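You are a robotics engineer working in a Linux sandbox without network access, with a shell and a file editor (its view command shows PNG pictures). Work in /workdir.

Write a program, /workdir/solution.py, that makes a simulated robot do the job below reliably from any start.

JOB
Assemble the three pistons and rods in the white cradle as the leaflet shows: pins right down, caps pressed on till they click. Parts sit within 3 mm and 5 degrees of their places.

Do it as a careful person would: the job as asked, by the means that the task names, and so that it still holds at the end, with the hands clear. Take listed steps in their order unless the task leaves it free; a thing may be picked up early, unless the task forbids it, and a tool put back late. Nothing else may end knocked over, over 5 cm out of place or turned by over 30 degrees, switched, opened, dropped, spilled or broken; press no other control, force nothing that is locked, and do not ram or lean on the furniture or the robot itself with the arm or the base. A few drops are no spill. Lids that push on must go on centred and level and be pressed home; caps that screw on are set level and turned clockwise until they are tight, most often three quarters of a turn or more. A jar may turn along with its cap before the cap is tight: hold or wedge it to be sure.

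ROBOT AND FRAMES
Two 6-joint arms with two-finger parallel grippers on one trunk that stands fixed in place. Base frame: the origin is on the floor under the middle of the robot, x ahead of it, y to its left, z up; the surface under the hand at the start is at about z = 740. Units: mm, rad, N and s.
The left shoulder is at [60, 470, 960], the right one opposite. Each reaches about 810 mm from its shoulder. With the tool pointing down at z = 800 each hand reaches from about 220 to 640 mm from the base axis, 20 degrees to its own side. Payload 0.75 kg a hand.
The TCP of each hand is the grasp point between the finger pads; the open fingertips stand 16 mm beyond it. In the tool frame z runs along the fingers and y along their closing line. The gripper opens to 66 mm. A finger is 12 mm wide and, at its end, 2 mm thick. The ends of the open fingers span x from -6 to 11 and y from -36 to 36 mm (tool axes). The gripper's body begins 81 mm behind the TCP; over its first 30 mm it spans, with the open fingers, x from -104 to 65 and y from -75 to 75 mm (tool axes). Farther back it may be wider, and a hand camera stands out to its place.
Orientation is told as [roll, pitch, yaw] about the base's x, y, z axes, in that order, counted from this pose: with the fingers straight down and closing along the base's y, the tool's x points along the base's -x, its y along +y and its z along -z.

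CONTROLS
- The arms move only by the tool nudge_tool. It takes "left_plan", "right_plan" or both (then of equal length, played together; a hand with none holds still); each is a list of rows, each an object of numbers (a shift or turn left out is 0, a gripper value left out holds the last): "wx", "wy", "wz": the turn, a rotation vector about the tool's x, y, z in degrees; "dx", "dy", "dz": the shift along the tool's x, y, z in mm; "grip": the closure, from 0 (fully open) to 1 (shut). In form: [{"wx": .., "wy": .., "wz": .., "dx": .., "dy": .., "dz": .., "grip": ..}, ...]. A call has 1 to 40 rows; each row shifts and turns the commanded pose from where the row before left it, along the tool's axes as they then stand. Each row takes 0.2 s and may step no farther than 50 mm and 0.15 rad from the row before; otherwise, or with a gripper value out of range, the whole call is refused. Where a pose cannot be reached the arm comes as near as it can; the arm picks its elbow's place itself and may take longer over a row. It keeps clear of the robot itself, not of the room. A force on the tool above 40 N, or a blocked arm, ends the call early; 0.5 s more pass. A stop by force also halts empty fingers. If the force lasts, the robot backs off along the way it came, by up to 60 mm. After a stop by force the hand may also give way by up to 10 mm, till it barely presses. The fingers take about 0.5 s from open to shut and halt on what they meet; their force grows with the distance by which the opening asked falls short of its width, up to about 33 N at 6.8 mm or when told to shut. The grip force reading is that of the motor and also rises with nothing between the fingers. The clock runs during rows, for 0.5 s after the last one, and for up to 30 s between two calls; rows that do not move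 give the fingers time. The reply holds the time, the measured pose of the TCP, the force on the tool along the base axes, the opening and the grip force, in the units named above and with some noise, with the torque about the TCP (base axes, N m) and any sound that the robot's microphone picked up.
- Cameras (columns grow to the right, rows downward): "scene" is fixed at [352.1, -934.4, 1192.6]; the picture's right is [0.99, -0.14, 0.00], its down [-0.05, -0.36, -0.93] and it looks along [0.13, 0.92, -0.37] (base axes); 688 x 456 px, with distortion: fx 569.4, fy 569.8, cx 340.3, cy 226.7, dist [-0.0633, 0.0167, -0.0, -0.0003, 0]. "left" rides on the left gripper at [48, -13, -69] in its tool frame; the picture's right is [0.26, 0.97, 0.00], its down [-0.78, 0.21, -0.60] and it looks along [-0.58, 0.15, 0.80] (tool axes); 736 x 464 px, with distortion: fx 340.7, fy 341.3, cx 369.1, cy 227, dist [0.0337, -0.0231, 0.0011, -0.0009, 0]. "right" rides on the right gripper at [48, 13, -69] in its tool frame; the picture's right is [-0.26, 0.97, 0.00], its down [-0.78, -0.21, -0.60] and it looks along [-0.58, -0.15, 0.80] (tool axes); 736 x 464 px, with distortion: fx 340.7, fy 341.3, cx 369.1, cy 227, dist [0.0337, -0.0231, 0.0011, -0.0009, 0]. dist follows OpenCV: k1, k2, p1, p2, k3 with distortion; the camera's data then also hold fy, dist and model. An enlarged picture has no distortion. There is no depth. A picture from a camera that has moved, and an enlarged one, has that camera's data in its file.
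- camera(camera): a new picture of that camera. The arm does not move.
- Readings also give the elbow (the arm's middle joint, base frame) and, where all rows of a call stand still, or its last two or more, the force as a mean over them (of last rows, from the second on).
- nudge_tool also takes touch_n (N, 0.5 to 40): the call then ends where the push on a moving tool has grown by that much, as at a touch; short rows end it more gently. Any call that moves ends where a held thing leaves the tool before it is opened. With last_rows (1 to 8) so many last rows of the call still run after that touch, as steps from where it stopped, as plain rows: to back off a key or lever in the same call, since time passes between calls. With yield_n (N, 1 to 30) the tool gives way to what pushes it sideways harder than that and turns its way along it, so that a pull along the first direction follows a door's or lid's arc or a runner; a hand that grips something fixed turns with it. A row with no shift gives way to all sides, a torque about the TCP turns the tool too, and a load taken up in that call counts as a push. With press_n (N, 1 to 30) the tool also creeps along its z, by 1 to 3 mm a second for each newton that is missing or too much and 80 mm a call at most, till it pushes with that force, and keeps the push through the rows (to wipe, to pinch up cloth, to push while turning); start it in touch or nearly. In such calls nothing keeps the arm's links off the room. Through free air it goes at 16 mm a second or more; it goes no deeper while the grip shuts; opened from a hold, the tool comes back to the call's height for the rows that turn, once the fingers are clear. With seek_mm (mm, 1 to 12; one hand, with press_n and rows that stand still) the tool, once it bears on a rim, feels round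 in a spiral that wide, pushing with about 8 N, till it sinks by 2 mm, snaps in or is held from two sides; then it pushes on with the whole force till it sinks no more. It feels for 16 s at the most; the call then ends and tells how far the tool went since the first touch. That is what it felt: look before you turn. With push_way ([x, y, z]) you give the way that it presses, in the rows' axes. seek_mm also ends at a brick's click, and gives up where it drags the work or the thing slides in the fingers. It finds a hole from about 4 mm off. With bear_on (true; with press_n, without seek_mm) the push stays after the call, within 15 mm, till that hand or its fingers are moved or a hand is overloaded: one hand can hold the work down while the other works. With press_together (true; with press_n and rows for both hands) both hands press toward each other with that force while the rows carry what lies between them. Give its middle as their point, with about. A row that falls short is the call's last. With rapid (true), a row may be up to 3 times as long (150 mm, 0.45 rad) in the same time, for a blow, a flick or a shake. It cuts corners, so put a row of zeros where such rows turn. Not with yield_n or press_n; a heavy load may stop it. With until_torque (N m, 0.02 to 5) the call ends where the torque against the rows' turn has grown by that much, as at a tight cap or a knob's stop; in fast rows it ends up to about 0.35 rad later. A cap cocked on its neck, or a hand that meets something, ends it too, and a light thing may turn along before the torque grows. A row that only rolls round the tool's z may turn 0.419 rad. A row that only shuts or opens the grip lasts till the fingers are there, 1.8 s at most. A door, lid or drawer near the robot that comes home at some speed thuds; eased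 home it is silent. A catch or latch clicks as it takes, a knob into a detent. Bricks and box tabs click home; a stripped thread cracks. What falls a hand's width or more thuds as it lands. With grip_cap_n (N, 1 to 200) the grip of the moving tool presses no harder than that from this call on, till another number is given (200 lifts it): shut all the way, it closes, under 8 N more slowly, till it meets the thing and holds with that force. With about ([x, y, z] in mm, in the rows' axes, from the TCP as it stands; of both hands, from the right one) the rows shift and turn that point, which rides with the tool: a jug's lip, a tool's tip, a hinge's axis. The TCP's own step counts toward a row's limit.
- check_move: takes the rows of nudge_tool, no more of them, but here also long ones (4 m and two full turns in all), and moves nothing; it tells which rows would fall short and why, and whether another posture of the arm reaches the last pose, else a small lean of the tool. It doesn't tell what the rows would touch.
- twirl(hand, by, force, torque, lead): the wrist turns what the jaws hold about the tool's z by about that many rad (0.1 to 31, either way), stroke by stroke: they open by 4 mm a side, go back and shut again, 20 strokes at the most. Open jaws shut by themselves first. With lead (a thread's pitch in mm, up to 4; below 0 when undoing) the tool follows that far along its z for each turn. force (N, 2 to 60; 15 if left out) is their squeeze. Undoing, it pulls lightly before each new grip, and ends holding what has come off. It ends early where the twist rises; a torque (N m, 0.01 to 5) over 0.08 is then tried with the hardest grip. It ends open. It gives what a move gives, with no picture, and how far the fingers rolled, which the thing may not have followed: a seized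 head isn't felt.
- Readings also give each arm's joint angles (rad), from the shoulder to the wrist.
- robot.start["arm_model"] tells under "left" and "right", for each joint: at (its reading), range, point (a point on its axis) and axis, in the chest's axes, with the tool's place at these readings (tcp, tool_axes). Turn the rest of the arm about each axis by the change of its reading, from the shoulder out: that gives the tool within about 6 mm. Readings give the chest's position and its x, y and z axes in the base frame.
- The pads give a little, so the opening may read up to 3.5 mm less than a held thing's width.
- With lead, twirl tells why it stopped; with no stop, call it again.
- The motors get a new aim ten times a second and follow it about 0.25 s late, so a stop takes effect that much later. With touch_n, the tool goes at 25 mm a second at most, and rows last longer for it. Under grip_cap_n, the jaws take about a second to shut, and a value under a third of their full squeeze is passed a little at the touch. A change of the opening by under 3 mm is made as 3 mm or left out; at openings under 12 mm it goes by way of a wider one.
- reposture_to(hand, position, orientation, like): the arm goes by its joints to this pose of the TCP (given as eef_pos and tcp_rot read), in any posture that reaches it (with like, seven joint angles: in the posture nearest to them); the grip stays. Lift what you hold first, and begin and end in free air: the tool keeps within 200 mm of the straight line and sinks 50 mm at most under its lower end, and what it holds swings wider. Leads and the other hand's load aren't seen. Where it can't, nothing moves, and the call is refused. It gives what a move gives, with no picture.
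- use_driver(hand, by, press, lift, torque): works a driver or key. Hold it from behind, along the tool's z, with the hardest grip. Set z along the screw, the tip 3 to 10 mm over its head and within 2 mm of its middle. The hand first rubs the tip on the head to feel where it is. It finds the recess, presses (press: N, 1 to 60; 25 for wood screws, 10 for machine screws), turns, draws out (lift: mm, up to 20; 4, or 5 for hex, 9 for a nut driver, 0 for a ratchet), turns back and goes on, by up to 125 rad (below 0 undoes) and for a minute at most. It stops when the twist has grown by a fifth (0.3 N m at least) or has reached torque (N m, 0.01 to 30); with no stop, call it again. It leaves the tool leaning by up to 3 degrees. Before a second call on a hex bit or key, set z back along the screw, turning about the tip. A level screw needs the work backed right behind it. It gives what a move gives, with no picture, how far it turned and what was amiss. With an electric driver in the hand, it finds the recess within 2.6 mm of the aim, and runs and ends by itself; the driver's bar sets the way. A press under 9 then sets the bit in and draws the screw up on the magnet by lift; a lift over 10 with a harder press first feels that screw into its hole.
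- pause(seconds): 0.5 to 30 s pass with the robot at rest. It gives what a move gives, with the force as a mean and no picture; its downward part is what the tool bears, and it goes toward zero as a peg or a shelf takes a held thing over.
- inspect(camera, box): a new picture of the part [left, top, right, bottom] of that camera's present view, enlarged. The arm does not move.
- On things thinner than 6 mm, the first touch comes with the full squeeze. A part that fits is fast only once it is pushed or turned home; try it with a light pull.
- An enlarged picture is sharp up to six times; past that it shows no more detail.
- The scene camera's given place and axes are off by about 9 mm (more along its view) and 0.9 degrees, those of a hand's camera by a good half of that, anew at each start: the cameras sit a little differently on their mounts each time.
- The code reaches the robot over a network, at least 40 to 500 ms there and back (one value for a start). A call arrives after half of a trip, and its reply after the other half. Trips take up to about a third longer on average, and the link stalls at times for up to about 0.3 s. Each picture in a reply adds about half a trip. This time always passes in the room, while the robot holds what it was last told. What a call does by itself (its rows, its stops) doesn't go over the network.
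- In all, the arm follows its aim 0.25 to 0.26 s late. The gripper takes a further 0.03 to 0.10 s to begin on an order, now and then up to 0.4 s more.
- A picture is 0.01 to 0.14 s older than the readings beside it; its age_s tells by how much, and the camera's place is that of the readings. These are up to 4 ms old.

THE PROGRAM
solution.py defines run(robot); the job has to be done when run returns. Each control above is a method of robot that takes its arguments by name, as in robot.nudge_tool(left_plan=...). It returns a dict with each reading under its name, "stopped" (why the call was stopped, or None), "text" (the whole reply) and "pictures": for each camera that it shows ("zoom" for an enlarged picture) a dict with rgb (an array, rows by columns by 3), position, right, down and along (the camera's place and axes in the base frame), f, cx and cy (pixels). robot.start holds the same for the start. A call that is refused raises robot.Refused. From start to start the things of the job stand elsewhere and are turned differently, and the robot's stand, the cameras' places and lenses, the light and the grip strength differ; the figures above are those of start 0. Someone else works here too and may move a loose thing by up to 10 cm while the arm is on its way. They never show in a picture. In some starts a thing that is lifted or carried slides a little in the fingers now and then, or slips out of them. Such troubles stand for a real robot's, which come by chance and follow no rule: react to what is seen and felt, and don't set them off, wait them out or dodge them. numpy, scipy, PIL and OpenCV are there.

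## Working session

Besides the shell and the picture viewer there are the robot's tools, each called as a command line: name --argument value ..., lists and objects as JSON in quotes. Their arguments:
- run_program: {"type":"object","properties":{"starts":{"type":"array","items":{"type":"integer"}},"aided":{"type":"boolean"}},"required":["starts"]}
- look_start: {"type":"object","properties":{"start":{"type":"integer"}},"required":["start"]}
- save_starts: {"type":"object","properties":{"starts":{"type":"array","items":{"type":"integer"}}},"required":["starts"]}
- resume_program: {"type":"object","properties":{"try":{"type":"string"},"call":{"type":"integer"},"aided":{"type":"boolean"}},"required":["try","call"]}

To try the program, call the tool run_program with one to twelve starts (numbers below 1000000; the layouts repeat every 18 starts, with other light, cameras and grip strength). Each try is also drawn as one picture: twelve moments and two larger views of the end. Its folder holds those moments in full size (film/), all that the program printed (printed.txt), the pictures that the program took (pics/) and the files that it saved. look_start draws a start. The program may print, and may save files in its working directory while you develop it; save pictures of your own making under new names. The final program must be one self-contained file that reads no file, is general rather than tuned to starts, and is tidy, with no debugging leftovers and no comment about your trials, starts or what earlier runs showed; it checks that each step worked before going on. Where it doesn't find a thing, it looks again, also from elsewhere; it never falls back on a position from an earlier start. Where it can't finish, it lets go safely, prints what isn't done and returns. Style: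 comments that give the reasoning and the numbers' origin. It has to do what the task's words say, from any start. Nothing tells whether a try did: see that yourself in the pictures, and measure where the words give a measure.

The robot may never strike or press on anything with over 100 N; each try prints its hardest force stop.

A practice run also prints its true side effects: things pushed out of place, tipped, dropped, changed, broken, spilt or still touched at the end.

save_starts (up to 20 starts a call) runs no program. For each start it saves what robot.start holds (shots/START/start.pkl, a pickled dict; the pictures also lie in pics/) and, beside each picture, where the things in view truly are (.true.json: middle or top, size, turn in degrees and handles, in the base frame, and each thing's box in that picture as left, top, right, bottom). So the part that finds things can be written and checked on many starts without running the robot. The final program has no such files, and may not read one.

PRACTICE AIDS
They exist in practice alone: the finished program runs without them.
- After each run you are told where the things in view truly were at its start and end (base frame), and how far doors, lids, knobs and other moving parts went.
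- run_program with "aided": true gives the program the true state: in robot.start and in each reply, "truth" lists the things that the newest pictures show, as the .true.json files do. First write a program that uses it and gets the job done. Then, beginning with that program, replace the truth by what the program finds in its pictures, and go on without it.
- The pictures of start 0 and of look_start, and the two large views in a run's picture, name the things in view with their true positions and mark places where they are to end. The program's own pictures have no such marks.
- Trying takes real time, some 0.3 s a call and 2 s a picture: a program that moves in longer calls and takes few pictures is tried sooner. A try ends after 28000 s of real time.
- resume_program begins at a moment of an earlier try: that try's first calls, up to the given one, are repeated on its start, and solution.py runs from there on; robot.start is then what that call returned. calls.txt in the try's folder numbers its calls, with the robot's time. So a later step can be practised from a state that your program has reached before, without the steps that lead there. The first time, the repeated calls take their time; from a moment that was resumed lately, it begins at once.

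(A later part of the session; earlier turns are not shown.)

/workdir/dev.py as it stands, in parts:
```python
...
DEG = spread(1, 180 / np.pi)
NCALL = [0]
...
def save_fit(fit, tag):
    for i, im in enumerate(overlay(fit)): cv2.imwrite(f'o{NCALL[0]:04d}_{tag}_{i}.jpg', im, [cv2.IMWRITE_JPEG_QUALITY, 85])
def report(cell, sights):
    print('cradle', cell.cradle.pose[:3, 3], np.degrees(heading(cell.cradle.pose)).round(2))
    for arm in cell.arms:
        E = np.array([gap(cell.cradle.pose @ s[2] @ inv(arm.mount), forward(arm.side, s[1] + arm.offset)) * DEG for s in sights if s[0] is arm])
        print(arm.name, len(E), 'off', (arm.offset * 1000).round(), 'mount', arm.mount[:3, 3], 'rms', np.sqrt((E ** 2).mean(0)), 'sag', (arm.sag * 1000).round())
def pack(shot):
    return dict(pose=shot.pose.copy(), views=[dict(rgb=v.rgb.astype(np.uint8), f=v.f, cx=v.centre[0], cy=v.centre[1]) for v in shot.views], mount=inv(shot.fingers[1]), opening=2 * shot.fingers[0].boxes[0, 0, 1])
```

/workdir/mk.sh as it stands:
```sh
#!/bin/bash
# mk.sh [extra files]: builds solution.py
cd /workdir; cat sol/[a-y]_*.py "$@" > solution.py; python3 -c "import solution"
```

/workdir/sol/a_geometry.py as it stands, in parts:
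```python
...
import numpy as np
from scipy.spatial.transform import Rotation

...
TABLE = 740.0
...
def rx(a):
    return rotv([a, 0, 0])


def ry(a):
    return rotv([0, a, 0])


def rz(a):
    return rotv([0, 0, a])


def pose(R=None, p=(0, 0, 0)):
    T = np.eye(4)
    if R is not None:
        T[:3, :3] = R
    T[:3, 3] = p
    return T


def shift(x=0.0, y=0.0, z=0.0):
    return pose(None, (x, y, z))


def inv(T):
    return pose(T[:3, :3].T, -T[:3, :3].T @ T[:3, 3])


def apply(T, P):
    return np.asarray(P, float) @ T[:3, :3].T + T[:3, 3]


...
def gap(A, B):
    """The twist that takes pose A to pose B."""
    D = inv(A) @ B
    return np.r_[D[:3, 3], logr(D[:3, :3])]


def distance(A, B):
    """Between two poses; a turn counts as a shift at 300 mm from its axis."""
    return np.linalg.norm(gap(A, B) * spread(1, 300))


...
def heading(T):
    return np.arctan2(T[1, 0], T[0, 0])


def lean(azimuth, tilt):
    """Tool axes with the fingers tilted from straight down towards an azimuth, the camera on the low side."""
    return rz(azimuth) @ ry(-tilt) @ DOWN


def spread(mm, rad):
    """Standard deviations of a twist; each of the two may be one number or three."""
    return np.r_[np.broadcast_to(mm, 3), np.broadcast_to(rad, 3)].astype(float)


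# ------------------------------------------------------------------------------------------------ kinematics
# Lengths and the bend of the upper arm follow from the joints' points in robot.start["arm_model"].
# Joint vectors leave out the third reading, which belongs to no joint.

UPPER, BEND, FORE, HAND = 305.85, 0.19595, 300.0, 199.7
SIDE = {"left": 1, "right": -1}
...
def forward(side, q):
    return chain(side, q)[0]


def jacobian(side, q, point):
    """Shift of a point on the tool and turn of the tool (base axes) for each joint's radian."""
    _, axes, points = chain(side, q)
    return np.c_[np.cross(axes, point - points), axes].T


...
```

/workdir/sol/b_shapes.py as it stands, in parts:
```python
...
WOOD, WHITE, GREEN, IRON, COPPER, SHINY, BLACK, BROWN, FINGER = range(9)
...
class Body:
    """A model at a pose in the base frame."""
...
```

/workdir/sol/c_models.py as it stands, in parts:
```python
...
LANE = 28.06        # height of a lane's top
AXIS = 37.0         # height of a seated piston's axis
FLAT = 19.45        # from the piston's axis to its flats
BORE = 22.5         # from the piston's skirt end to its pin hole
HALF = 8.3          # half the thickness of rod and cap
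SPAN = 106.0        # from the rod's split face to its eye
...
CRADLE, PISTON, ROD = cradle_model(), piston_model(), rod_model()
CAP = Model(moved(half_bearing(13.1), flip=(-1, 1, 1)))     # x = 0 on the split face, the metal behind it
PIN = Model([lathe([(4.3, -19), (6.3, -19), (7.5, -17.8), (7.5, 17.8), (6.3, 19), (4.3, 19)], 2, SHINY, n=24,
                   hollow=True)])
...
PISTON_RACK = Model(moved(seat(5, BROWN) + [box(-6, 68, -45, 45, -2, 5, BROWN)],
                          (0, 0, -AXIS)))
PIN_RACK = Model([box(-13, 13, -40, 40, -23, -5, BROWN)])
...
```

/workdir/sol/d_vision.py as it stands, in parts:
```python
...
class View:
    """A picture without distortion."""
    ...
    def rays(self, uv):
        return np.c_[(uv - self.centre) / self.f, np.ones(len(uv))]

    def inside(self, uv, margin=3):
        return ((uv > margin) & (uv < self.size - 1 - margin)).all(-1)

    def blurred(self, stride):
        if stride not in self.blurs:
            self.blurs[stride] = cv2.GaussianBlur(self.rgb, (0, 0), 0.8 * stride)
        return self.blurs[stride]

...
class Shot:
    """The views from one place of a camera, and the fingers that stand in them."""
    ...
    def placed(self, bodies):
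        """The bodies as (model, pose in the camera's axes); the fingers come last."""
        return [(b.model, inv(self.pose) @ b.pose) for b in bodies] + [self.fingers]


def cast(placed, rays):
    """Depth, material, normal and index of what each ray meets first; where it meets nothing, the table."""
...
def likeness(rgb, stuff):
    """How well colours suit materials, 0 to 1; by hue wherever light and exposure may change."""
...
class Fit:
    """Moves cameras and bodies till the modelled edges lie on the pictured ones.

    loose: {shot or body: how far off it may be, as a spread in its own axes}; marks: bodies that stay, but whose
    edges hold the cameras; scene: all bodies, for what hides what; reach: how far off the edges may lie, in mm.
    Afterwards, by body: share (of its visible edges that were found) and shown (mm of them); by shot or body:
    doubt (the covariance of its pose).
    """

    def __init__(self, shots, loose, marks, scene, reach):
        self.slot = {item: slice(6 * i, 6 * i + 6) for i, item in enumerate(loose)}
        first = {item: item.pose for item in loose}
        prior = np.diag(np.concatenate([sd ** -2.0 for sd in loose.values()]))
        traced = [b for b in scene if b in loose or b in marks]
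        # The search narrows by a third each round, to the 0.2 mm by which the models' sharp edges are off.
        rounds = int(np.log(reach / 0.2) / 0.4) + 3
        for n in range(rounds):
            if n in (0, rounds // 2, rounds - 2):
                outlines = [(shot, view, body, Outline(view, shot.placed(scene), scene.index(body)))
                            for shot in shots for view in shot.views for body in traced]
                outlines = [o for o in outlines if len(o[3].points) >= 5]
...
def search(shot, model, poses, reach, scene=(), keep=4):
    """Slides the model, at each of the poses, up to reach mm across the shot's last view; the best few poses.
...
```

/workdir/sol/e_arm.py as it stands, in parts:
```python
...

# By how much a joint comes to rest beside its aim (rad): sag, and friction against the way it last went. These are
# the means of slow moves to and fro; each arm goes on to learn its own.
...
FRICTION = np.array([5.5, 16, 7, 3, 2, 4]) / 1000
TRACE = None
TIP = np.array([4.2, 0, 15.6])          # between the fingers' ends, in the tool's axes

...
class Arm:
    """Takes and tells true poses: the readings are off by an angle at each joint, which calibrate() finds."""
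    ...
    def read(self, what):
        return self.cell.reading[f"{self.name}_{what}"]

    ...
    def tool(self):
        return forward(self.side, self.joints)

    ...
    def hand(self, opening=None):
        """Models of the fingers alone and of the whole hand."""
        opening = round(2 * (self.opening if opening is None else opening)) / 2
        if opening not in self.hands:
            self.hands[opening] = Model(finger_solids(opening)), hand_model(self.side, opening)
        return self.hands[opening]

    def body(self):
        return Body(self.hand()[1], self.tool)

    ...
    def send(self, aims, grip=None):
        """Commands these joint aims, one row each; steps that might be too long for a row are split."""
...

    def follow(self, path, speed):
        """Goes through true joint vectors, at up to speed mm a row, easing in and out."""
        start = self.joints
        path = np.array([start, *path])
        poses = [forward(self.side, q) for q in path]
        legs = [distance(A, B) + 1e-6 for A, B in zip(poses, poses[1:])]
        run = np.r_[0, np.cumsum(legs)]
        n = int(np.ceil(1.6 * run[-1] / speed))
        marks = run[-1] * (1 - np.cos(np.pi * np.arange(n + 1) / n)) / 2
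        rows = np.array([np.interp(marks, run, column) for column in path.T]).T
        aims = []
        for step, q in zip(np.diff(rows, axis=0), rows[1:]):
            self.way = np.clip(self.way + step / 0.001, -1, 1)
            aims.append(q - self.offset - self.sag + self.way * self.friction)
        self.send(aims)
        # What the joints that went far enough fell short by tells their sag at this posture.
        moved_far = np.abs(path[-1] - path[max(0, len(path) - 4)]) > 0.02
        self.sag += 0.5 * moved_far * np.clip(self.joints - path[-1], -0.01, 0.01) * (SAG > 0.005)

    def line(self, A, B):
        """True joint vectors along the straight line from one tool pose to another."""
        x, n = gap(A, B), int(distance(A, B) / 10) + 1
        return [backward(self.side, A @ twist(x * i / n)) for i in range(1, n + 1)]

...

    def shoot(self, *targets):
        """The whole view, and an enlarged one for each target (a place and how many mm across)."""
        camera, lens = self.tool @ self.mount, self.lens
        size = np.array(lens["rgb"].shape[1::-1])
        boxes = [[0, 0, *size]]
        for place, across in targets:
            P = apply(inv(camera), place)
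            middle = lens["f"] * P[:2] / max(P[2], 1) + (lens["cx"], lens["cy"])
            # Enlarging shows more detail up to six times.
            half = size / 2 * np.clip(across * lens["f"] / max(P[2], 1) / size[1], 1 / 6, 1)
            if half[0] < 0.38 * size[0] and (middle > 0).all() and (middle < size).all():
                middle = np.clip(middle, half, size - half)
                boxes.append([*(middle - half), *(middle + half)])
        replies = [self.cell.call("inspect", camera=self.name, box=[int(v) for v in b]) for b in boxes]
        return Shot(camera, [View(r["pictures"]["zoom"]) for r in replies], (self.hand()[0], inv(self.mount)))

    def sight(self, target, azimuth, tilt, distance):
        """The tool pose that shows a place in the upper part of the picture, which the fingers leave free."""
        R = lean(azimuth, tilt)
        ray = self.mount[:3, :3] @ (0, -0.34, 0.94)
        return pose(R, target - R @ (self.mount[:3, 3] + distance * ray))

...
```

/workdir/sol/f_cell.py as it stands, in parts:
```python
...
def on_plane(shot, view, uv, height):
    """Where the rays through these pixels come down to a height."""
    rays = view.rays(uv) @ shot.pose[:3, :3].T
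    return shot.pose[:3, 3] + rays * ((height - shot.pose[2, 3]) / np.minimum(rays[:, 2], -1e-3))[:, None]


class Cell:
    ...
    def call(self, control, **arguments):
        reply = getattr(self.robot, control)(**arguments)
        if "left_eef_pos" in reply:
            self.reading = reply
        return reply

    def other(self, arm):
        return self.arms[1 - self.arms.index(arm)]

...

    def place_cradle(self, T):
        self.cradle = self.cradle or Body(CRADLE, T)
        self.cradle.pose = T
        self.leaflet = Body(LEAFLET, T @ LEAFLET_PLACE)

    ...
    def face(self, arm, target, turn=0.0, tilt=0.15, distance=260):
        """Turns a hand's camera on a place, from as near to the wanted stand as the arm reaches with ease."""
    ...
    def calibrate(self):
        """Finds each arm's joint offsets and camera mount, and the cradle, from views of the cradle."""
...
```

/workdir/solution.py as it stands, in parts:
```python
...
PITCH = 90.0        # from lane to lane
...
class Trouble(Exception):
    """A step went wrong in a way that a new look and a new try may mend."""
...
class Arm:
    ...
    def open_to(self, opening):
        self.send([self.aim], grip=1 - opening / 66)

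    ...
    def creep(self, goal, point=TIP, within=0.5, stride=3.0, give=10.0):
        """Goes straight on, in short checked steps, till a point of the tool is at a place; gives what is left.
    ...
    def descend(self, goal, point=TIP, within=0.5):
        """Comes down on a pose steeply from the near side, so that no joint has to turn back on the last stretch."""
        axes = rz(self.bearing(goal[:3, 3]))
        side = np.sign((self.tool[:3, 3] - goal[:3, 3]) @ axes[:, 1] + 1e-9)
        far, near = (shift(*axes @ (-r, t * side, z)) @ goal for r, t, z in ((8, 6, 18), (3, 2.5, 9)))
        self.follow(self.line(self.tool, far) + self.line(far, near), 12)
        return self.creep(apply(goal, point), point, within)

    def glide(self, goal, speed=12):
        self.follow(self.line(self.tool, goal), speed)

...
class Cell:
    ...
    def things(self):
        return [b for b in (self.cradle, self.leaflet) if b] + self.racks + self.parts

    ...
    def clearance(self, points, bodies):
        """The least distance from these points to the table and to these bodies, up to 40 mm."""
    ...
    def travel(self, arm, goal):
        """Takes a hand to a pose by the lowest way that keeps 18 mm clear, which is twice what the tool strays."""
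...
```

View /tmp/m1.jpg

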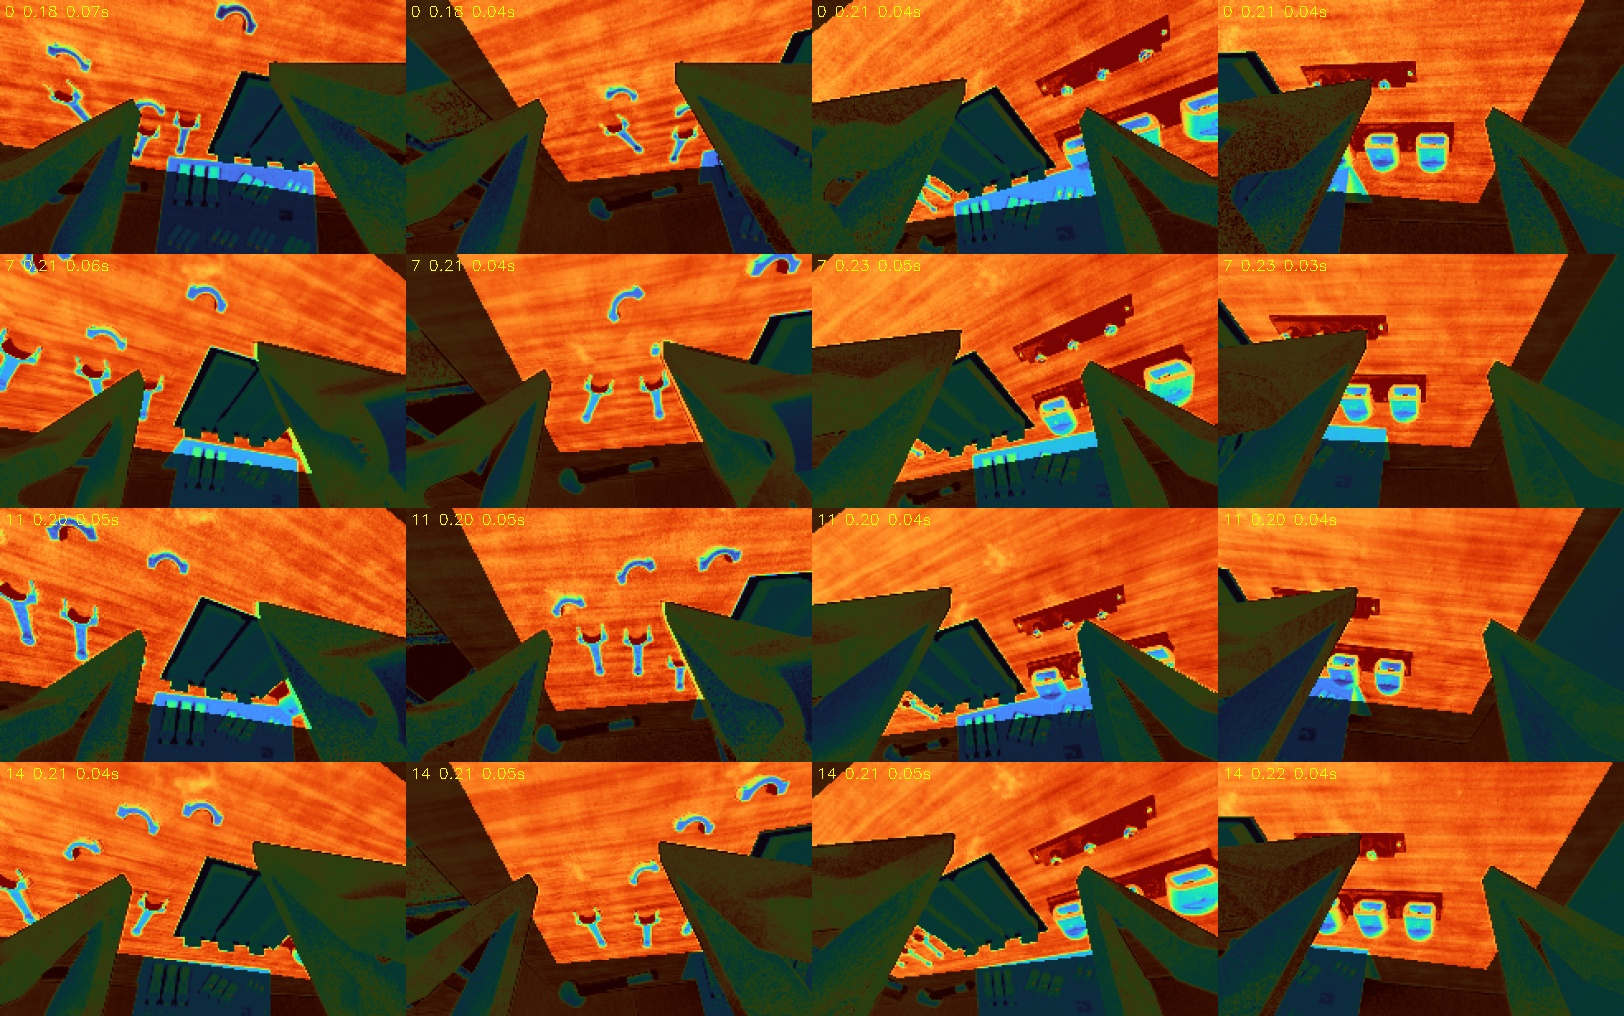

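```bash
cd /workdir && python3 - <<'E'
p='sol/a_geometry.py'; s=open(p).read()
s=s.replace('''    return np.r_[np.broadcast_to(mm, 3), np.broadcast_to(rad, 3)].astype(float)
''','''    return np.r_[np.broadcast_to(mm, 3), np.broadcast_to(rad, 3)].astype(float)


def lying(T, across, up, tilt, yaw):
    """The covariance, in its own axes, of a pose that is held in height and tilt by what it lies on."""
    R = np.kron(np.eye(2), T[:3, :3])
    return R.T @ np.diag(spread((across, across, up), (tilt, tilt, yaw)) ** 2) @ R
''')
s=s.replace("from scipy.spatial","from scipy.linalg import block_diag\nfrom scipy.spatial")
open(p,'w').write(s)
p='sol/d_vision.py'; s=open(p).read()
s=s.replace("prior = np.diag(np.concatenate([sd ** -2.0 for sd in loose.values()]))","prior = np.linalg.inv(block_diag(*(c if c.ndim == 2 else np.diag(c ** 2) for c in loose.values())))")
s=s.replace("as a spread in its own axes}; marks: bodies that stay, but whose\n    edges hold the cameras;","as a spread or covariance in its own axes}; marks: bodies that\n    stay, but whose edges hold the cameras;")
s=s.replace('''    def inside(self''','''    def grid(self):
        """Every third pixel: colours by row and column, and their places as one list."""
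        rgb = self.blurred(1)[::3, ::3]
        return rgb, 3.0 * np.indices(rgb.shape[:2]).reshape(2, -1).T[:, ::-1]

    def inside(self''')
open(p,'w').write(s)

p='sol/e_arm.py'; s=open(p).read()
a=s.index('    def shoot('); b=s.index('    def sight(')
s=s[:a]+'''    def shoot(self, *targets):
        """A view for each target (a place and how many mm across it), or else the whole view."""
        camera, lens = self.tool @ self.mount, self.lens
        size = np.array(lens["rgb"].shape[1::-1])
        boxes = []
        for place, across in targets or [(apply(camera, (0, 0, 1)), 9)]:
            P = apply(inv(camera), place)
            # Enlarging shows more detail up to six times.
            half = size / 2 * np.clip(across * lens["f"] / max(P[2], 1) / size[1], 1 / 6, 1)
            middle = np.clip(lens["f"] * P[:2] / max(P[2], 1) + (lens["cx"], lens["cy"]), half, size - half)
            box = [int(v) for v in (*(middle - half), *(middle + half))]
            if box not in boxes:
                boxes.append(box)
        views = [View(self.cell.call("inspect", camera=self.name, box=box)["pictures"]["zoom"]) for box in boxes]
        return Shot(camera, views, (self.hand()[0], inv(self.mount)))

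'''+s[b:]
s=s.replace('''TRACE = None
''','''STIFFNESS = np.array([45, 270, 227, 12, 37, 10.4]) * 1000       # of the joints, N mm a radian, from pushes on the table
TRACE = None
''')
s=s.replace('''            aims.append(q - self.offset - self.sag + self.way * self.friction)
''','''            aims.append(self.neutral(q) + self.way * self.friction)
''')
s=s.replace('''    def follow(self''','''    def bend(self, q, force, point):
        """By how much the joints' aims must lead for the tool to bear with a force at one of its points."""
        return force @ jacobian(self.side, q, apply(forward(self.side, q), point))[:3] / STIFFNESS

    def neutral(self, q):
        """The aim at which the joints, with the load that they carry, would stay at q even without friction."""
        aim = q - self.offset - self.sag
        if self.load:
            aim = aim + self.bend(q, np.array([0, 0, self.load.kind.weight]), apply(self.hold, self.load.kind.centre))
        return aim

    def relax(self):
        """Takes all push off the tool, which then stays where it is when the fingers open."""
        neutral = self.neutral(self.joints)
        self.send([neutral + np.clip(self.aim - neutral, -0.5 * self.friction, 0.5 * self.friction)])

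    def follow(self''')
open(p,'w').write(s)

p='sol/f_cell.py'; s=open(p).read()
s=s.replace('''    def place_cradle(self''','''    def scene(self, arm):
        """What may show in a hand's pictures and is modelled well enough to say what it hides."""
        return [self.cradle, *self.parts, self.other(arm).body()]

    def place_cradle(self''')
open(p,'w').write(s)
E
cat > sol/g_kinds.py <<'E'
# ------------------------------------------------------------------------------------------------ the four kinds of part

def pinches(width, cost, point, depth, step=5, roll=0.0):
    """Grasps from all round a closing line that runs along y, or is rolled from it about x.

    A grasp is the tool's pose in the part's axes, the width between the fingers and a cost. The fingers' ends go
    past the point by depth: as they toe in, they hold a round thing only if they reach beyond its widest line.
    """
    for angle in np.radians(np.arange(-180, 180, step)):
        yield pose(rx(roll) @ lean(0, angle), point) @ shift(-TIP[0], 0, depth - TIP[2]), width, cost


class Kind:
    """weight (N) and centre of mass; home: its pose in its lane's axes; turns: those that leave it looking the same;
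    rests: how it may lie on a level top, first as it is laid out, then as it may fall; patch: the least and the most
    bare metal that it shows (mm2); grasps: see pinches."""

    def __init__(self, name, model, weight, centre, home, turns, rests, patch, grasps):
        self.name, self.model, self.weight, self.centre, self.home = name, model, weight, centre, home
        self.turns, self.rests, self.patch = [pose(R) for R in turns], rests, patch
        self.grasps = [g for family in grasps for g in family]


class Part(Body):
    def __init__(self, kind, at):
        super().__init__(kind.model, at)
        self.kind, self.lane = kind, None


def resting(model, R):
    """The model turned so, its middle over the origin and its lowest point on z = 0."""
    T = pose(R) @ shift(*-model.middle)
    return shift(z=-apply(T, model.tris.reshape(-1, 3))[:, 2].min()) @ T


FLIP = [np.eye(3), rx(np.pi)]
QUARTER = np.pi / 2
# On a level top a piston tips back from its crown on to the edge of its skirt.
TIPPED = ry(-np.arctan2(29 - FLAT, 35))

PISTONS = Kind("piston", PISTON, 2.3, (31, 0, 0), shift(0.4, 0, AXIS), FLIP,
               [shift(-26, 0, AXIS + 2)] + [resting(PISTON, R) for R in (TIPPED, rx(QUARTER), rx(1.1), rx(-1.1),
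                                                                         ry(QUARTER), ry(-QUARTER))], (900, 6000),
               [pinches(58, abs(x - 34) / 200 + abs(roll) / 3, (x, 0, 0), 7, 4, roll)
                for x in (6, 16, 30, 43) for roll in (-0.26, -0.13, 0, 0.13, 0.26)])
RODS = Kind("rod", ROD, 2.2, (42, 0, 0), shift(0.4 + BORE - SPAN, 0, LANE + HALF), FLIP,
            [resting(ROD, np.eye(3))], (1100, 6000), [pinches(18.3, 0, (41, 0, 0), 2)])
PINS = Kind("pin", PIN, 0.35, (0, 0, 0), shift(0.4 + BORE, 0, 17.5 + 19),
            [R @ rz(a) for R in FLIP for a in np.radians(np.arange(0, 360, 15))],
            [shift(z=23), resting(PIN, ry(QUARTER))], (40, 900),
            [[g for g in pinches(15, cost, (0, 0, 13), depth) if g[0][2, 2] < -0.3] for depth, cost in ((5, 0), (1.5, 0.2))])
CAPS = Kind("cap", CAP, 0.45, (-10, 0, 0), RODS.home, FLIP,
            [resting(CAP, R) for R in (np.eye(3), ry(QUARTER), ry(-QUARTER))], (350, 1900),
            [pinches(55, 0, (-6, 0, 0), -2)])
KINDS = PISTONS, RODS, PINS, CAPS


E
cat > sol/h_eyes.py <<'E'
# ------------------------------------------------------------------------------------------------ finding the parts

def bare_metal(shot, scene):
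    """Patches of bare metal that the known things don't explain, as (place, area in mm2, places of its pixels).

    Wood is warm in colour even where stained or shaded, and metal isn't; on the cradle, metal is darker.
    """
    view = shot.views[0]
    rgb, uv = view.grid()
    _, stuff, _, owner = (a.reshape(*rgb.shape[:2], *a.shape[1:]) for a in cast(shot.placed(scene), view.rays(uv)))
    P = on_plane(shot, view, uv, TABLE + 15).reshape(rgb.shape)
    within = (P[..., 0] > 230) & (P[..., 0] < 820) & (np.abs(P[..., 1]) < 580)
    total = rgb.sum(-1) + 12
    warm = (rgb[..., 0] - rgb[..., 2]) / total

    def inner(mask):
        return cv2.erode(mask.astype(np.uint8), np.ones((3, 3))) > 0

    table, cradle = inner(owner < 0) & within, inner(owner == 0) & (stuff != BLACK)
    metal = table & (warm < 0.72 * np.median(warm[table])) if table.sum() > 500 else np.zeros_like(table)
    if (cradle & (stuff == WHITE)).sum() > 100:
        dark = total < 0.55 * np.median(total[cradle & (stuff == WHITE)])
        metal |= inner(cradle & dark & (likeness(rgb, GREEN) < 0.3))
    count, labels = cv2.connectedComponents(cv2.dilate(metal.astype(np.uint8), np.ones((3, 3))))
    area = (3 * np.linalg.norm(P - shot.pose[:3, 3], axis=2) / view.f) ** 2
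    area *= (np.linalg.norm(view.rays(uv), axis=1) ** -3).reshape(area.shape)
    masks = [metal & (labels == k) for k in range(1, count)]
    return [(P[m].mean(0), area[m].sum(), P[m]) for m in masks]


class Eyes(Cell):
    """Finds the parts and keeps their poses up to date."""

    def recognise(self, arm, patch, kinds, fallen):
        """The part that makes a patch of metal, from an enlarged picture; None if none of these kinds fits."""
        place, area, pixels = patch
        kinds = [k for k in kinds if k.patch[0] < area < k.patch[1]]
        if not kinds:
            return None
        shot, scene = arm.shoot((place, 2.6 * max(k.model.radius for k in kinds) + 20)), self.scene(arm)
        eye, best = shot.pose[:3, 3], (0, None)
        floor = TABLE + LANE * (self.cradle.distance([(*place[:2], TABLE + 3)])[0] < 0)
        for kind in kinds:
            for rest in kind.rests if fallen else kind.rests[:1]:
                middle = apply(rest, kind.model.middle)[2] + floor
                spot = eye + (place - eye) * (middle - eye[2]) / (place[2] - eye[2])
                # A step of the turn moves the model's ends by about 5 mm.
                count = 1 if kind is PINS and rest[2, 2] > 0.9 else int(1.2 * kind.model.radius)
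                poses = [pose(rz(a), (*spot[:2], floor)) @ rest for a in np.arange(count) * 2 * np.pi / count]
                for T in search(shot, kind.model, poses, 12 + 0.3 * kind.model.radius, scene, 3):
                    ray = apply(T, kind.model.middle) - eye
                    part = Part(kind, shift(*ray * ((middle - eye[2]) / ray[2] - 1)) @ T)
                    doubt = lying(T, 6, 8, 0.1, 0.15) if fallen else lying(T, 6, 1, 0.01, 0.15)
                    fit = Fit([shot], {part: doubt}, [], scene + [part], 3.0)
                    # It has to lie on the pictured edges, and to cover the patch: a cap also fits a rod's end.
                    cover = np.mean(cast([(kind.model, inv(shot.pose) @ part.pose)], apply(inv(shot.pose), pixels))[3] == 0)
                    merit = fit.share[part] * min(1, cover / 0.7) * (fit.shown[part] > 4 * kind.model.radius)
                    NOTE('recognise', fit, part, place, area, cover, merit)
                    if merit > best[0]:
                        best = merit, part
        return best[1] if best[0] > 0.55 else None

    def hunt(self, kinds, stands, fallen=False):
        """Looks from one stand (arm, place) after another till all three of each of these kinds are known."""
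        def missing():
            return [k for k in kinds if sum(p.kind is k for p in self.parts) < 3]

        for arm, place in stands:
            if not missing():
                break
            self.face(arm, np.array([*place[:2], TABLE]), 0, 0.05, 270)
            shot = arm.shoot()
            for patch in sorted(bare_metal(shot, self.scene(arm)), key=lambda p: np.linalg.norm(p[0][:2] - place[:2])):
                # Beyond 45 degrees from straight down, parts hide one another; a later stand will do better.
                if np.linalg.norm(patch[0][:2] - shot.pose[:2, 3]) < 1.1 * (shot.pose[2, 3] - TABLE):
                    part = self.recognise(arm, patch, missing(), fallen)
                    if part and all(np.linalg.norm(part.middle - p.middle) > 12 for p in self.parts):
                        self.parts.append(part)
        return not missing()

    def stands(self, arm):
        """Places to look at that cover an arm's side of the table twice over."""
        return [(arm, np.array([x, y * arm.side])) for x, y in
                ((400, 230), (540, 230), (560, 380), (420, 400), (330, 300), (480, 300), (600, 300), (620, 450),
                 (520, 100), (340, 80))]

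    def survey(self):
        """Finds all twelve parts; those that stand in racks are looked for on the left first, the others on the right."""
        left, right = self.arms
        for kinds, first, second in (((RODS, CAPS), right, left), ((PISTONS, PINS), left, right)):
            self.hunt(kinds, self.stands(first) + self.stands(second))
        for part in self.parts:
            if part.kind is PISTONS:
                self.racks.append(Body(PISTON_RACK, part.pose))
            elif part.kind is PINS:
                self.racks.append(Body(PIN_RACK, pose(self.cradle.pose[:3, :3], part.middle)))

    def look(self, arm, loose, reach=4.0, local=False):
        """Measures parts anew: {part: covariance}. With local, the cradle and so the lanes are measured along with
        them, which cancels what is left of the arm's own error at this posture. Gives the parts that were not there.
        """
        targets = [(p.middle, 2.3 * p.model.radius + 4 * reach) for p in loose]
        before = {p: p.pose for p in loose}
        if local:
            targets.append((arm.tool[:3, 3], 1000))
            loose = {**loose, self.cradle: lying(self.cradle.pose, 1.2, 1.2, 0.003, 0.003)}
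        fit = Fit([arm.shoot(*targets)], loose, [], self.scene(arm), reach)
        NOTE('look', fit, before)
        lost = [p for p in before if fit.share[p] < 0.45 or fit.shown[p] < 1.5 * p.model.radius]
        for part in lost:
            part.pose = before[part]
        if arm.load in before:
            arm.hold = inv(arm.tool) @ arm.load.pose
        return lost


E
cat >> dev.py <<'E'
LOG = None
def log(*a):
    global LOG
    LOG = LOG or open('log.txt', 'w'); print(f'[{NCALL[0]}]', *a, file=LOG, flush=True)
def pp(T):
    return '%s %s' % (T[:3, 3].round(1), np.degrees(Rotation.from_matrix(T[:3, :3]).as_euler('xyz')).round(1))
def NOTE(what, *a):
    if what == 'recognise':
        fit, part, place, area, cover, merit = a
        log('rec', part.kind.name, place.round(), 'area %d share %.2f shown %d cover %.2f merit %.2f' % (area, fit.share[part], fit.shown[part], cover, merit), pp(part.pose))
        if merit > 0.4: save_fit(fit, 'rec_%s_%02d' % (part.kind.name, merit * 100))
    elif what == 'look':
        fit, before = a
        for b in fit.share:
            log('look', getattr(getattr(b, 'kind', None), 'name', 'cradle'), 'share %.2f shown %d' % (fit.share[b], fit.shown[b]), pp(b.pose), 'moved', gap(before[b], b.pose) * DEG if b in before else '', 'sd', np.sqrt(np.diag(fit.doubt[b])) * DEG if b in fit.doubt else '')
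        save_fit(fit, 'look')
        pickle.dump(dict(shots=[pack(s) for s in {id(o[0]): o[0] for o in fit.outlines}.values()], bodies=[(getattr(getattr(b, 'kind', None), 'name', 'cradle'), before.get(b), b.pose) for b in fit.share]), open(f'look{NCALL[0]:04d}.pkl', 'wb'))
    else: log(what, *a)
def checkpoint(cell, tag):
    S = dict(n=NCALL[0], cradle=cell.cradle.pose, racks=[(r.model is PIN_RACK, r.pose) for r in cell.racks], parts=[(KINDS.index(p.kind), p.pose, p.lane) for p in cell.parts],
             arms=[dict({k: getattr(a, k) for k in ('mount', 'offset', 'way', 'sag', 'friction', 'aim', 'hold')}, load=cell.parts.index(a.load) if a.load else None, lens={k: (v if k != 'rgb' else np.zeros(v.shape, np.uint8)) for k, v in a.lens.items()}) for a in cell.arms])
    pickle.dump(S, open(f'ck_{NCALL[0]:04d}_{tag}.pkl', 'wb')); log('checkpoint', tag)
def restore(cls, robot, f):
    S = pickle.load(open(f, 'rb')); cell = cls.__new__(cls); NCALL[0] = S['n']
    cell.robot, cell.reading, cell.heard, cell.cradle = robot, robot.start, '', None
    cell.place_cradle(S['cradle']); cell.racks = [Body(PIN_RACK if k else PISTON_RACK, T) for k, T in S['racks']]; cell.parts = []; cell.arms = []
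    for k, T, lane in S['parts']:
        cell.parts.append(Part(KINDS[k], T)); cell.parts[-1].lane = lane
    for name, d in zip(SIDE, S['arms']):
        a = Arm.__new__(Arm); a.__dict__.update(d); a.cell, a.name, a.side, a.hands = cell, name, SIDE[name], {}
        a.load = None if d['load'] is None else cell.parts[d['load']]; cell.arms.append(a)
    return cell
E
cat > exp.py <<'E'
def run(robot):
    t0=time.time(); cell=Eyes(robot); sights=cell.calibrate(); report(cell,sights); print(NCALL,time.time()-t0); checkpoint(cell,'cal')
    cell.survey(); checkpoint(cell,'survey'); print(NCALL,time.time()-t0)
    for p in cell.parts: print(p.kind.name,p.middle.round(),np.degrees(heading(p.pose)).round()-90,end='; ')
E
./mk.sh dev.py exp.py
```

```text
(no output)
```

run_program --starts '[0,4]'

```text
start 0: the program ran to its end; ended at 102 s after 69 calls; force stops 0; side effects: none; picture: runs/023_start0/film.png
truly, at the start (base frame, mm): piston middle [571.0, 422.0, 779.0], turned -83.0 degrees; connecting rod middle [641.0, -169.0, 748.0], turned -83.0 degrees; gudgeon pin middle [445.0, 344.0, 763.0], turned -83.0 degrees; piston middle [582.0, 332.0, 779.0], turned -83.0 degrees; connecting rod middle [696.0, -252.0, 748.0], turned -97.0 degrees; gudgeon pin middle [451.0, 296.0, 763.0], turned -83.0 degrees; piston middle [593.0, 243.0, 779.0], turned -83.0 degrees; connecting rod middle [640.0, -374.0, 748.0], turned -62.0 degrees; gudgeon pin middle [457.0, 249.0, 763.0], turned -83.0 degrees; big-end cap middle [388.0, -166.0, 748.0], turned -94.0 degrees; big-end cap middle [579.0, -249.0, 748.0], turned -90.0 degrees; big-end cap middle [518.0, -374.0, 748.0], turned -107.0 degrees
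truly, at the end (base frame, mm): piston middle [571.0, 422.0, 779.0], turned -83.0 degrees; connecting rod middle [641.0, -169.0, 748.0], turned -83.0 degrees; gudgeon pin middle [445.0, 344.0, 763.0], turned -83.0 degrees; piston middle [582.0, 332.0, 779.0], turned -83.0 degrees; connecting rod middle [696.0, -252.0, 748.0], turned -97.0 degrees; gudgeon pin middle [451.0, 296.0, 763.0], turned -83.0 degrees; piston middle [593.0, 243.0, 779.0], turned -83.0 degrees; connecting rod middle [640.0, -374.0, 748.0], turned -62.0 degrees; gudgeon pin middle [457.0, 249.0, 763.0], turned -83.0 degrees; big-end cap middle [388.0, -166.0, 748.0], turned -94.0 degrees; big-end cap middle [579.0, -249.0, 748.0], turned -90.0 degrees; big-end cap middle [518.0, -374.0, 748.0], turned -107.0 degrees
cradle [604.94  29.55 740.7 ] 6.35
left 10 off [ 9. -1.  4. -3.  9. 28.] mount [ 50.83 -18.96 -71.94] rms [0.34 0.38 0.34 0.1  0.09 0.07] sag [ 0. 14. 14.  0.  2.  0.]
right 10 off [-12.   3.   1.  13.  53. -95.] mount [ 42.34  11.64 -65.71] rms [0.38 0.46 0.45 0.14 0.08 0.09] sag [ 0. 22. 10.  0.  2.  0.]
[44] 61.03781819343567
[69] 89.95461344718933
cap [ 379. -169.  748.] -93.0; cap [ 508. -378.  748.] -106.0; cap [ 570. -253.  748.] -93.0; rod [ 633. -174.  748.] -83.0; rod [ 686. -257.  748.] -97.0; rod [ 629. -378.  748.] -63.0; pin [451. 246. 763.] -90.0; pin [446. 294. 763.] -90.0; pin [440. 341. 763.] -90.0; piston [577. 329. 779.] -84.0; piston [567. 418. 779.] -84.0; piston [587. 239. 779.] -84.0;

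start 4: the program ran to its end; ended at 140 s after 79 calls; force stops 0; side effects: none; picture: runs/023_start4/film.png
truly, at the start (base frame, mm): piston middle [594.0, 374.0, 779.0], turned -85.0 degrees; connecting rod middle [689.0, -226.0, 748.0], turned -84.0 degrees; gudgeon pin middle [465.0, 301.0, 763.0], turned -85.0 degrees; piston middle [601.0, 284.0, 779.0], turned -85.0 degrees; connecting rod middle [634.0, -316.0, 748.0], turned -90.0 degrees; gudgeon pin middle [469.0, 253.0, 763.0], turned -85.0 degrees; piston middle [609.0, 194.0, 779.0], turned -85.0 degrees; connecting rod middle [665.0, -447.0, 748.0], turned -89.0 degrees; gudgeon pin middle [473.0, 205.0, 763.0], turned -85.0 degrees; big-end cap middle [400.0, -168.0, 748.0], turned -108.0 degrees; big-end cap middle [515.0, -319.0, 748.0], turned -51.0 degrees; big-end cap middle [459.0, -318.0, 748.0], turned -83.0 degrees
truly, at the end (base frame, mm): piston middle [594.0, 374.0, 779.0], turned -85.0 degrees; connecting rod middle [689.0, -226.0, 748.0], turned -84.0 degrees; gudgeon pin middle [465.0, 301.0, 763.0], turned -85.0 degrees; piston middle [601.0, 284.0, 779.0], turned -85.0 degrees; connecting rod middle [634.0, -316.0, 748.0], turned -90.0 degrees; gudgeon pin middle [469.0, 253.0, 763.0], turned -85.0 degrees; piston middle [609.0, 194.0, 779.0], turned -85.0 degrees; connecting rod middle [665.0, -447.0, 748.0], turned -89.0 degrees; gudgeon pin middle [473.0, 205.0, 763.0], turned -85.0 degrees; big-end cap middle [400.0, -168.0, 748.0], turned -108.0 degrees; big-end cap middle [515.0, -319.0, 748.0], turned -51.0 degrees; big-end cap middle [459.0, -318.0, 748.0], turned -83.0 degrees; rubber mallet middle [968.0, -427.0, 769.0], turned -77.0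 degrees
cradle [617.01 -11.93 740.84] 5.54
left 10 off [-23.   1.  -6.  45.  47. -99.] mount [ 48.86 -11.66 -64.36] rms [0.4  0.44 0.33 0.09 0.12 0.1 ] sag [ 0. 17. 10.  0.  2.  0.]
right 10 off [ 30.  10. -13. -64.   2.  14.] mount [ 51.26  17.79 -76.18] rms [0.49 0.56 0.3  0.17 0.1  0.05] sag [ 0. 22.  3.  0.  2.  0.]
[44] 66.16470336914062
[79] 111.35363030433655
cap [ 400. -166.  748.] -108.0; cap [ 460. -316.  748.] -84.0; cap [ 516. -316.  748.] -49.0; rod [ 688. -222.  748.] -83.0; rod [ 634. -312.  748.] -89.0; rod [ 667. -443.  748.] -88.0; pin [464. 255. 763.] -90.0; pin [468. 207. 763.] -90.0; pin [459. 303. 763.] -90.0; piston [595. 287. 779.] -84.0; piston [604. 198. 780.] -85.0; piston [586. 377. 780.] -85.0;
```

```bash
cd /workdir
cat > sol/i_hands.py <<'E'
# ------------------------------------------------------------------------------------------------ taking and putting down

def span(width):
    """The opening with which the fingers come and go."""
    return min(66.0, width + 20)


def stand_off(T):
    """Back from a grasp to where the part shows clear of the fingers, and these pass over it."""
    return shift(z=12) @ T @ shift(z=-42)


class Hands(Eyes):
    """Chooses grasps and moves parts about. A part often needs both arms, as neither reaches the whole table."""

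    def lane(self, lane):
        return self.cradle.pose @ shift(y=lane * PITCH)

    def fitness(self, arm, T, opening, bodies):
        """How well a tool pose will do, from 0 to 1: with 0.45 rad to spare at the joints and 4 mm round the hand."""
        ease = arm.ease(T)
        if ease < 0.2 or T[2, 2] > -0.2 or arm.ease(shift(z=35) @ T) < 0.15:
            return 0.0
        room = self.clearance(apply(T, arm.hand(opening)[1].skin), bodies)
        return max(0.0, min(ease / 0.45, room / 4, 1) + 0.02 * min(ease, 1) + 0.002 * min(room, 10))

    def best_turn(self, arm, part, at, G, width):
        """The best of the like-looking poses of a part for a grasp, with its fitness."""
        bodies = [b for b in self.things() if b is not part]
        options = [(self.fitness(arm, at @ S @ G, span(width), bodies), at @ S) for S in part.kind.turns
                   if (at @ S @ G)[2, 2] < -0.2]
        return max(options, key=lambda o: o[0], default=(0.0, at))

    def stops(self, part):
        """Free places within reach of both arms: the near end of the middle lane, and the table before the cradle."""
        rest = part.kind.rests[part.kind is PISTONS]
        bodies = [b for b in self.parts if b is not part]
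        sites = [(-158 + part.model.middle[0] - part.model.skin[:, 0].min(), 0, LANE)]
        sites += [(-215 - part.model.radius, y, 0) for y in (0, 70, -70)]
        places = [self.cradle.pose @ shift(*site) @ rest for site in sites]
        return [T for T in places if self.clearance(apply(shift(z=15) @ T, part.model.skin), bodies) > 14][:2]

    def plan(self, part, goals):
        """The first leg (arm, grasp, pose to take it at, where to bring it) of the best way to one of some goals.

        goals: (pose, cost). A way is as good as its worst grasp; each further leg costs 0.25.
        """
        grasps, tables = part.kind.grasps, {}

        def table(T):
            if id(T) not in tables:
                tables[id(T)] = np.array([[self.best_turn(arm, part, T, G, width)[0] for G, width, _ in grasps]
                                          for arm in self.arms])
            return tables[id(T)]

        def leg(A, B, cost=0.0):
            both = np.minimum(table(A), table(B))
            worth = np.where(both > 0.2, both + 0.05 * (table(A) + table(B)) - [c for _, _, c in grasps] - cost, -9)
            return worth.max(), np.unravel_index(np.argmax(worth), worth.shape), B

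        ways = [leg(part.pose, *goal) for goal in goals]
        if max(w[0] for w in ways) < 0.6:
            stops = [T for T in self.stops(part) if distance(T, part.pose) > 15]
            onward = [max(leg(T, *goal)[0] for goal in goals) for T in stops]
            for T, after in zip(stops, onward):
                worth, choice, _ = leg(part.pose, T)
                ways.append((min(worth, after) - 0.25 + 0.01 * worth, choice, T))
        worth, (a, g), goal = max(ways, key=lambda w: w[0])
        NOTE('plan', part.kind.name, [round(w[0], 2) for w in ways], self.arms[a].name, grasps[g][0][:3, 3].round(), np.degrees(np.arcsin(grasps[g][0][0, 2])).round(), 'roll', np.degrees(np.arcsin(grasps[g][0][2, 1])).round())
        if worth < -1:
            raise Trouble(f"no grasp on the {part.kind.name} leads to its place")
        return self.arms[a], grasps[g], goal

    def take(self, arm, part, grasp):
        """Looks at a part from close by, grips it, lifts it and sees how it sits in the fingers."""
        G, width, _ = grasp
        part.pose = self.best_turn(arm, part, part.pose, G, width)[1]
        self.travel(arm, stand_off(part.pose @ G))
        if self.look(arm, {part: lying(part.pose, 5, 1.5, 0.015, 0.06)}, 6.0):
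            self.parts.remove(part)
            raise Trouble(f"the {part.kind.name} is not where it was")
        if abs(arm.opening - span(width)) > 3:
            arm.open_to(span(width))
        left = arm.descend(part.pose @ G, within=0.8)
        NOTE('at grasp', left, gap(part.pose @ G, arm.tool) * DEG)
        arm.open_to(0)
        NOTE('shut', arm.opening, gap(part.pose @ G, arm.tool) * DEG)
        # The pads give by up to 3.5 mm.
        if not width - 4.5 < arm.opening < width + 2.5:
            raise Trouble(f"the fingers did not close on the {part.kind.name} as they should")
        arm.load, arm.hold = part, inv(G)
        arm.glide(shift(z=35) @ arm.tool, 8)
        self.check_hold(arm, 3.0)

    def check_hold(self, arm, reach=2.0):
        """Measures the part in the fingers, where it may have slid, along with the cradle if that is near."""
        part = arm.load
        near = self.cradle.distance([part.middle])[0] < 45
        if self.look(arm, {part: spread(reach, 0.03 * reach)}, reach, near):
            raise Trouble(f"the {part.kind.name} has slid in the fingers")
        NOTE('hold', pp(inv(arm.hold)))

    def bring(self, arm, at, above):
        """Carries the load to a height above a pose, and looks; gives the like-looking pose that suits the hand."""
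        before = self.cradle.pose
        fitness, at = self.best_turn(arm, arm.load, at, inv(arm.hold), arm.opening)
        self.travel(arm, shift(z=above) @ at @ inv(arm.hold))
        self.check_hold(arm)
        return self.cradle.pose @ inv(before) @ at

    def lower(self, arm, at, sink=2.0):
        """Lowers the load on to what will bear it; gives how far it stays above its pose."""
        centre = arm.load.kind.centre
        arm.descend(shift(z=-sink) @ at @ inv(arm.hold), apply(arm.hold, centre), 0.7)
        NOTE('lowered', gap(at, arm.load.pose) * DEG)
        return (apply(arm.load.pose, centre) - apply(at, centre))[2]

    def let_go(self, arm):
        """Opens the fingers without a push on them, and backs off."""
        arm.relax()
        arm.load = None
        arm.open_to(span(arm.opening))
        arm.glide(stand_off(arm.tool), 15)

    def set_down(self, arm, at):
        part = arm.load
        at = self.bring(arm, at, 25)
        self.lower(arm, at)
        self.let_go(arm)
        part.pose = at
        self.look(arm, {part: lying(at, 3, 1, 0.03, 0.05)})


E
cat > sol/j_job.py <<'E'
# ------------------------------------------------------------------------------------------------ the job

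class Job(Hands):
    def seat_piston(self, arm, at):
        """The piston has 0.9 mm of room between the lane's end and the stop, so it goes down along the stop."""
        piston, centre = arm.load, apply(arm.hold, PISTONS.centre)
        at = self.bring(arm, at, 34 - (at[2, 3] - self.cradle.pose[2, 3] - AXIS))
        against = shift(*self.cradle.pose[:3, 0] * 1.5) @ at
        # 12.5 mm over the seat the skirt is still above the lane, and the crown is already before the stop.
        over = shift(z=self.cradle.pose[2, 3] + AXIS + 12.5 - at[2, 3]) @ against
        centre = apply(arm.hold, PISTONS.centre)
        arm.descend(over @ inv(arm.hold), centre, 0.7)
        NOTE('over', gap(at, piston.pose) * DEG)
        arm.creep(apply(shift(z=-1.5) @ against, PISTONS.centre), centre, 0.7)
        NOTE('down', gap(at, piston.pose) * DEG)
        self.let_go(arm)
        piston.pose = shift(z=self.cradle.pose[2, 3] + AXIS - at[2, 3]) @ at
        self.look(arm, {piston: spread(2, 0.05)}, 3.0, True)

    def goals(self, kind, lane):
        home = self.lane(lane) @ kind.home
        if kind is PISTONS:
            return [(shift(z=drop) @ home, drop / 40) for drop in (0, 4, 8)]

    def install(self, kind, lane):
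        part = min((p for p in self.parts if p.kind is kind and p.lane is None), key=lambda p: abs(p.middle[1]))
        for _ in range(3):
            goals = self.goals(kind, lane)
            arm, grasp, goal = self.plan(part, goals)
            self.take(arm, part, grasp)
            checkpoint(self, 'taken')
            if any(goal is g for g, _ in goals):
                self.seat_piston(arm, goal)
                part.lane = lane
                NOTE('placed', gap(self.lane(lane) @ kind.home, part.pose) * DEG)
                return
            self.set_down(arm, goal)
            checkpoint(self, 'stop')


E
cat > exp.py <<'E'
def run(robot):
    t0=time.time(); cell=restore(Job,robot,'/workdir/runs/023_start0/ck_0069_survey.pkl')
    for lane in (1,-1,0):
        cell.install(PISTONS,lane); checkpoint(cell,f'piston{lane}'); print(NCALL,time.time()-t0)
E
./mk.sh dev.py exp.py; cat > t21.py <<'E'
import solution as S, pickle, time, numpy as np
class R: start=pickle.load(open('shots/0/start.pkl','rb'))
S.log=lambda *a: print(*a)
cell=S.restore(S.Job,R,'runs/023_start0/ck_0069_survey.pkl')
for lane in (1,-1,0):
    part=[p for p in cell.parts if p.kind is S.PISTONS][2]; t=time.time()
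    arm,g,goal=cell.plan(part,cell.goals(S.PISTONS,lane)); print(lane,S.pp(goal),time.time()-t)
E
python3 t21.py
```

```text
plan piston [np.float64(1.08), np.float64(0.98), np.float64(0.88)] left [41.  0.  9.] 36.0 roll 0.0
1 [595.4 119.  777.7] [0.  0.  6.4] 11.708480596542358
plan piston [np.float64(-9.0), np.float64(-9.0), np.float64(-9.0), np.float64(0.73), np.float64(0.69)] left [45.  0.  9.] 16.0 roll 0.0
-1 [448.8  12.2 787.5] [  0.  -15.3   6.4] 15.872551202774048
plan piston [np.float64(-9.0), np.float64(-9.0), np.float64(-9.0), np.float64(-0.08), np.float64(-9.24)] left [45.  0.  9.] 16.0 roll 0.0
0 [448.8  12.2 787.5] [  0.  -15.3   6.4] 12.166337728500366
```

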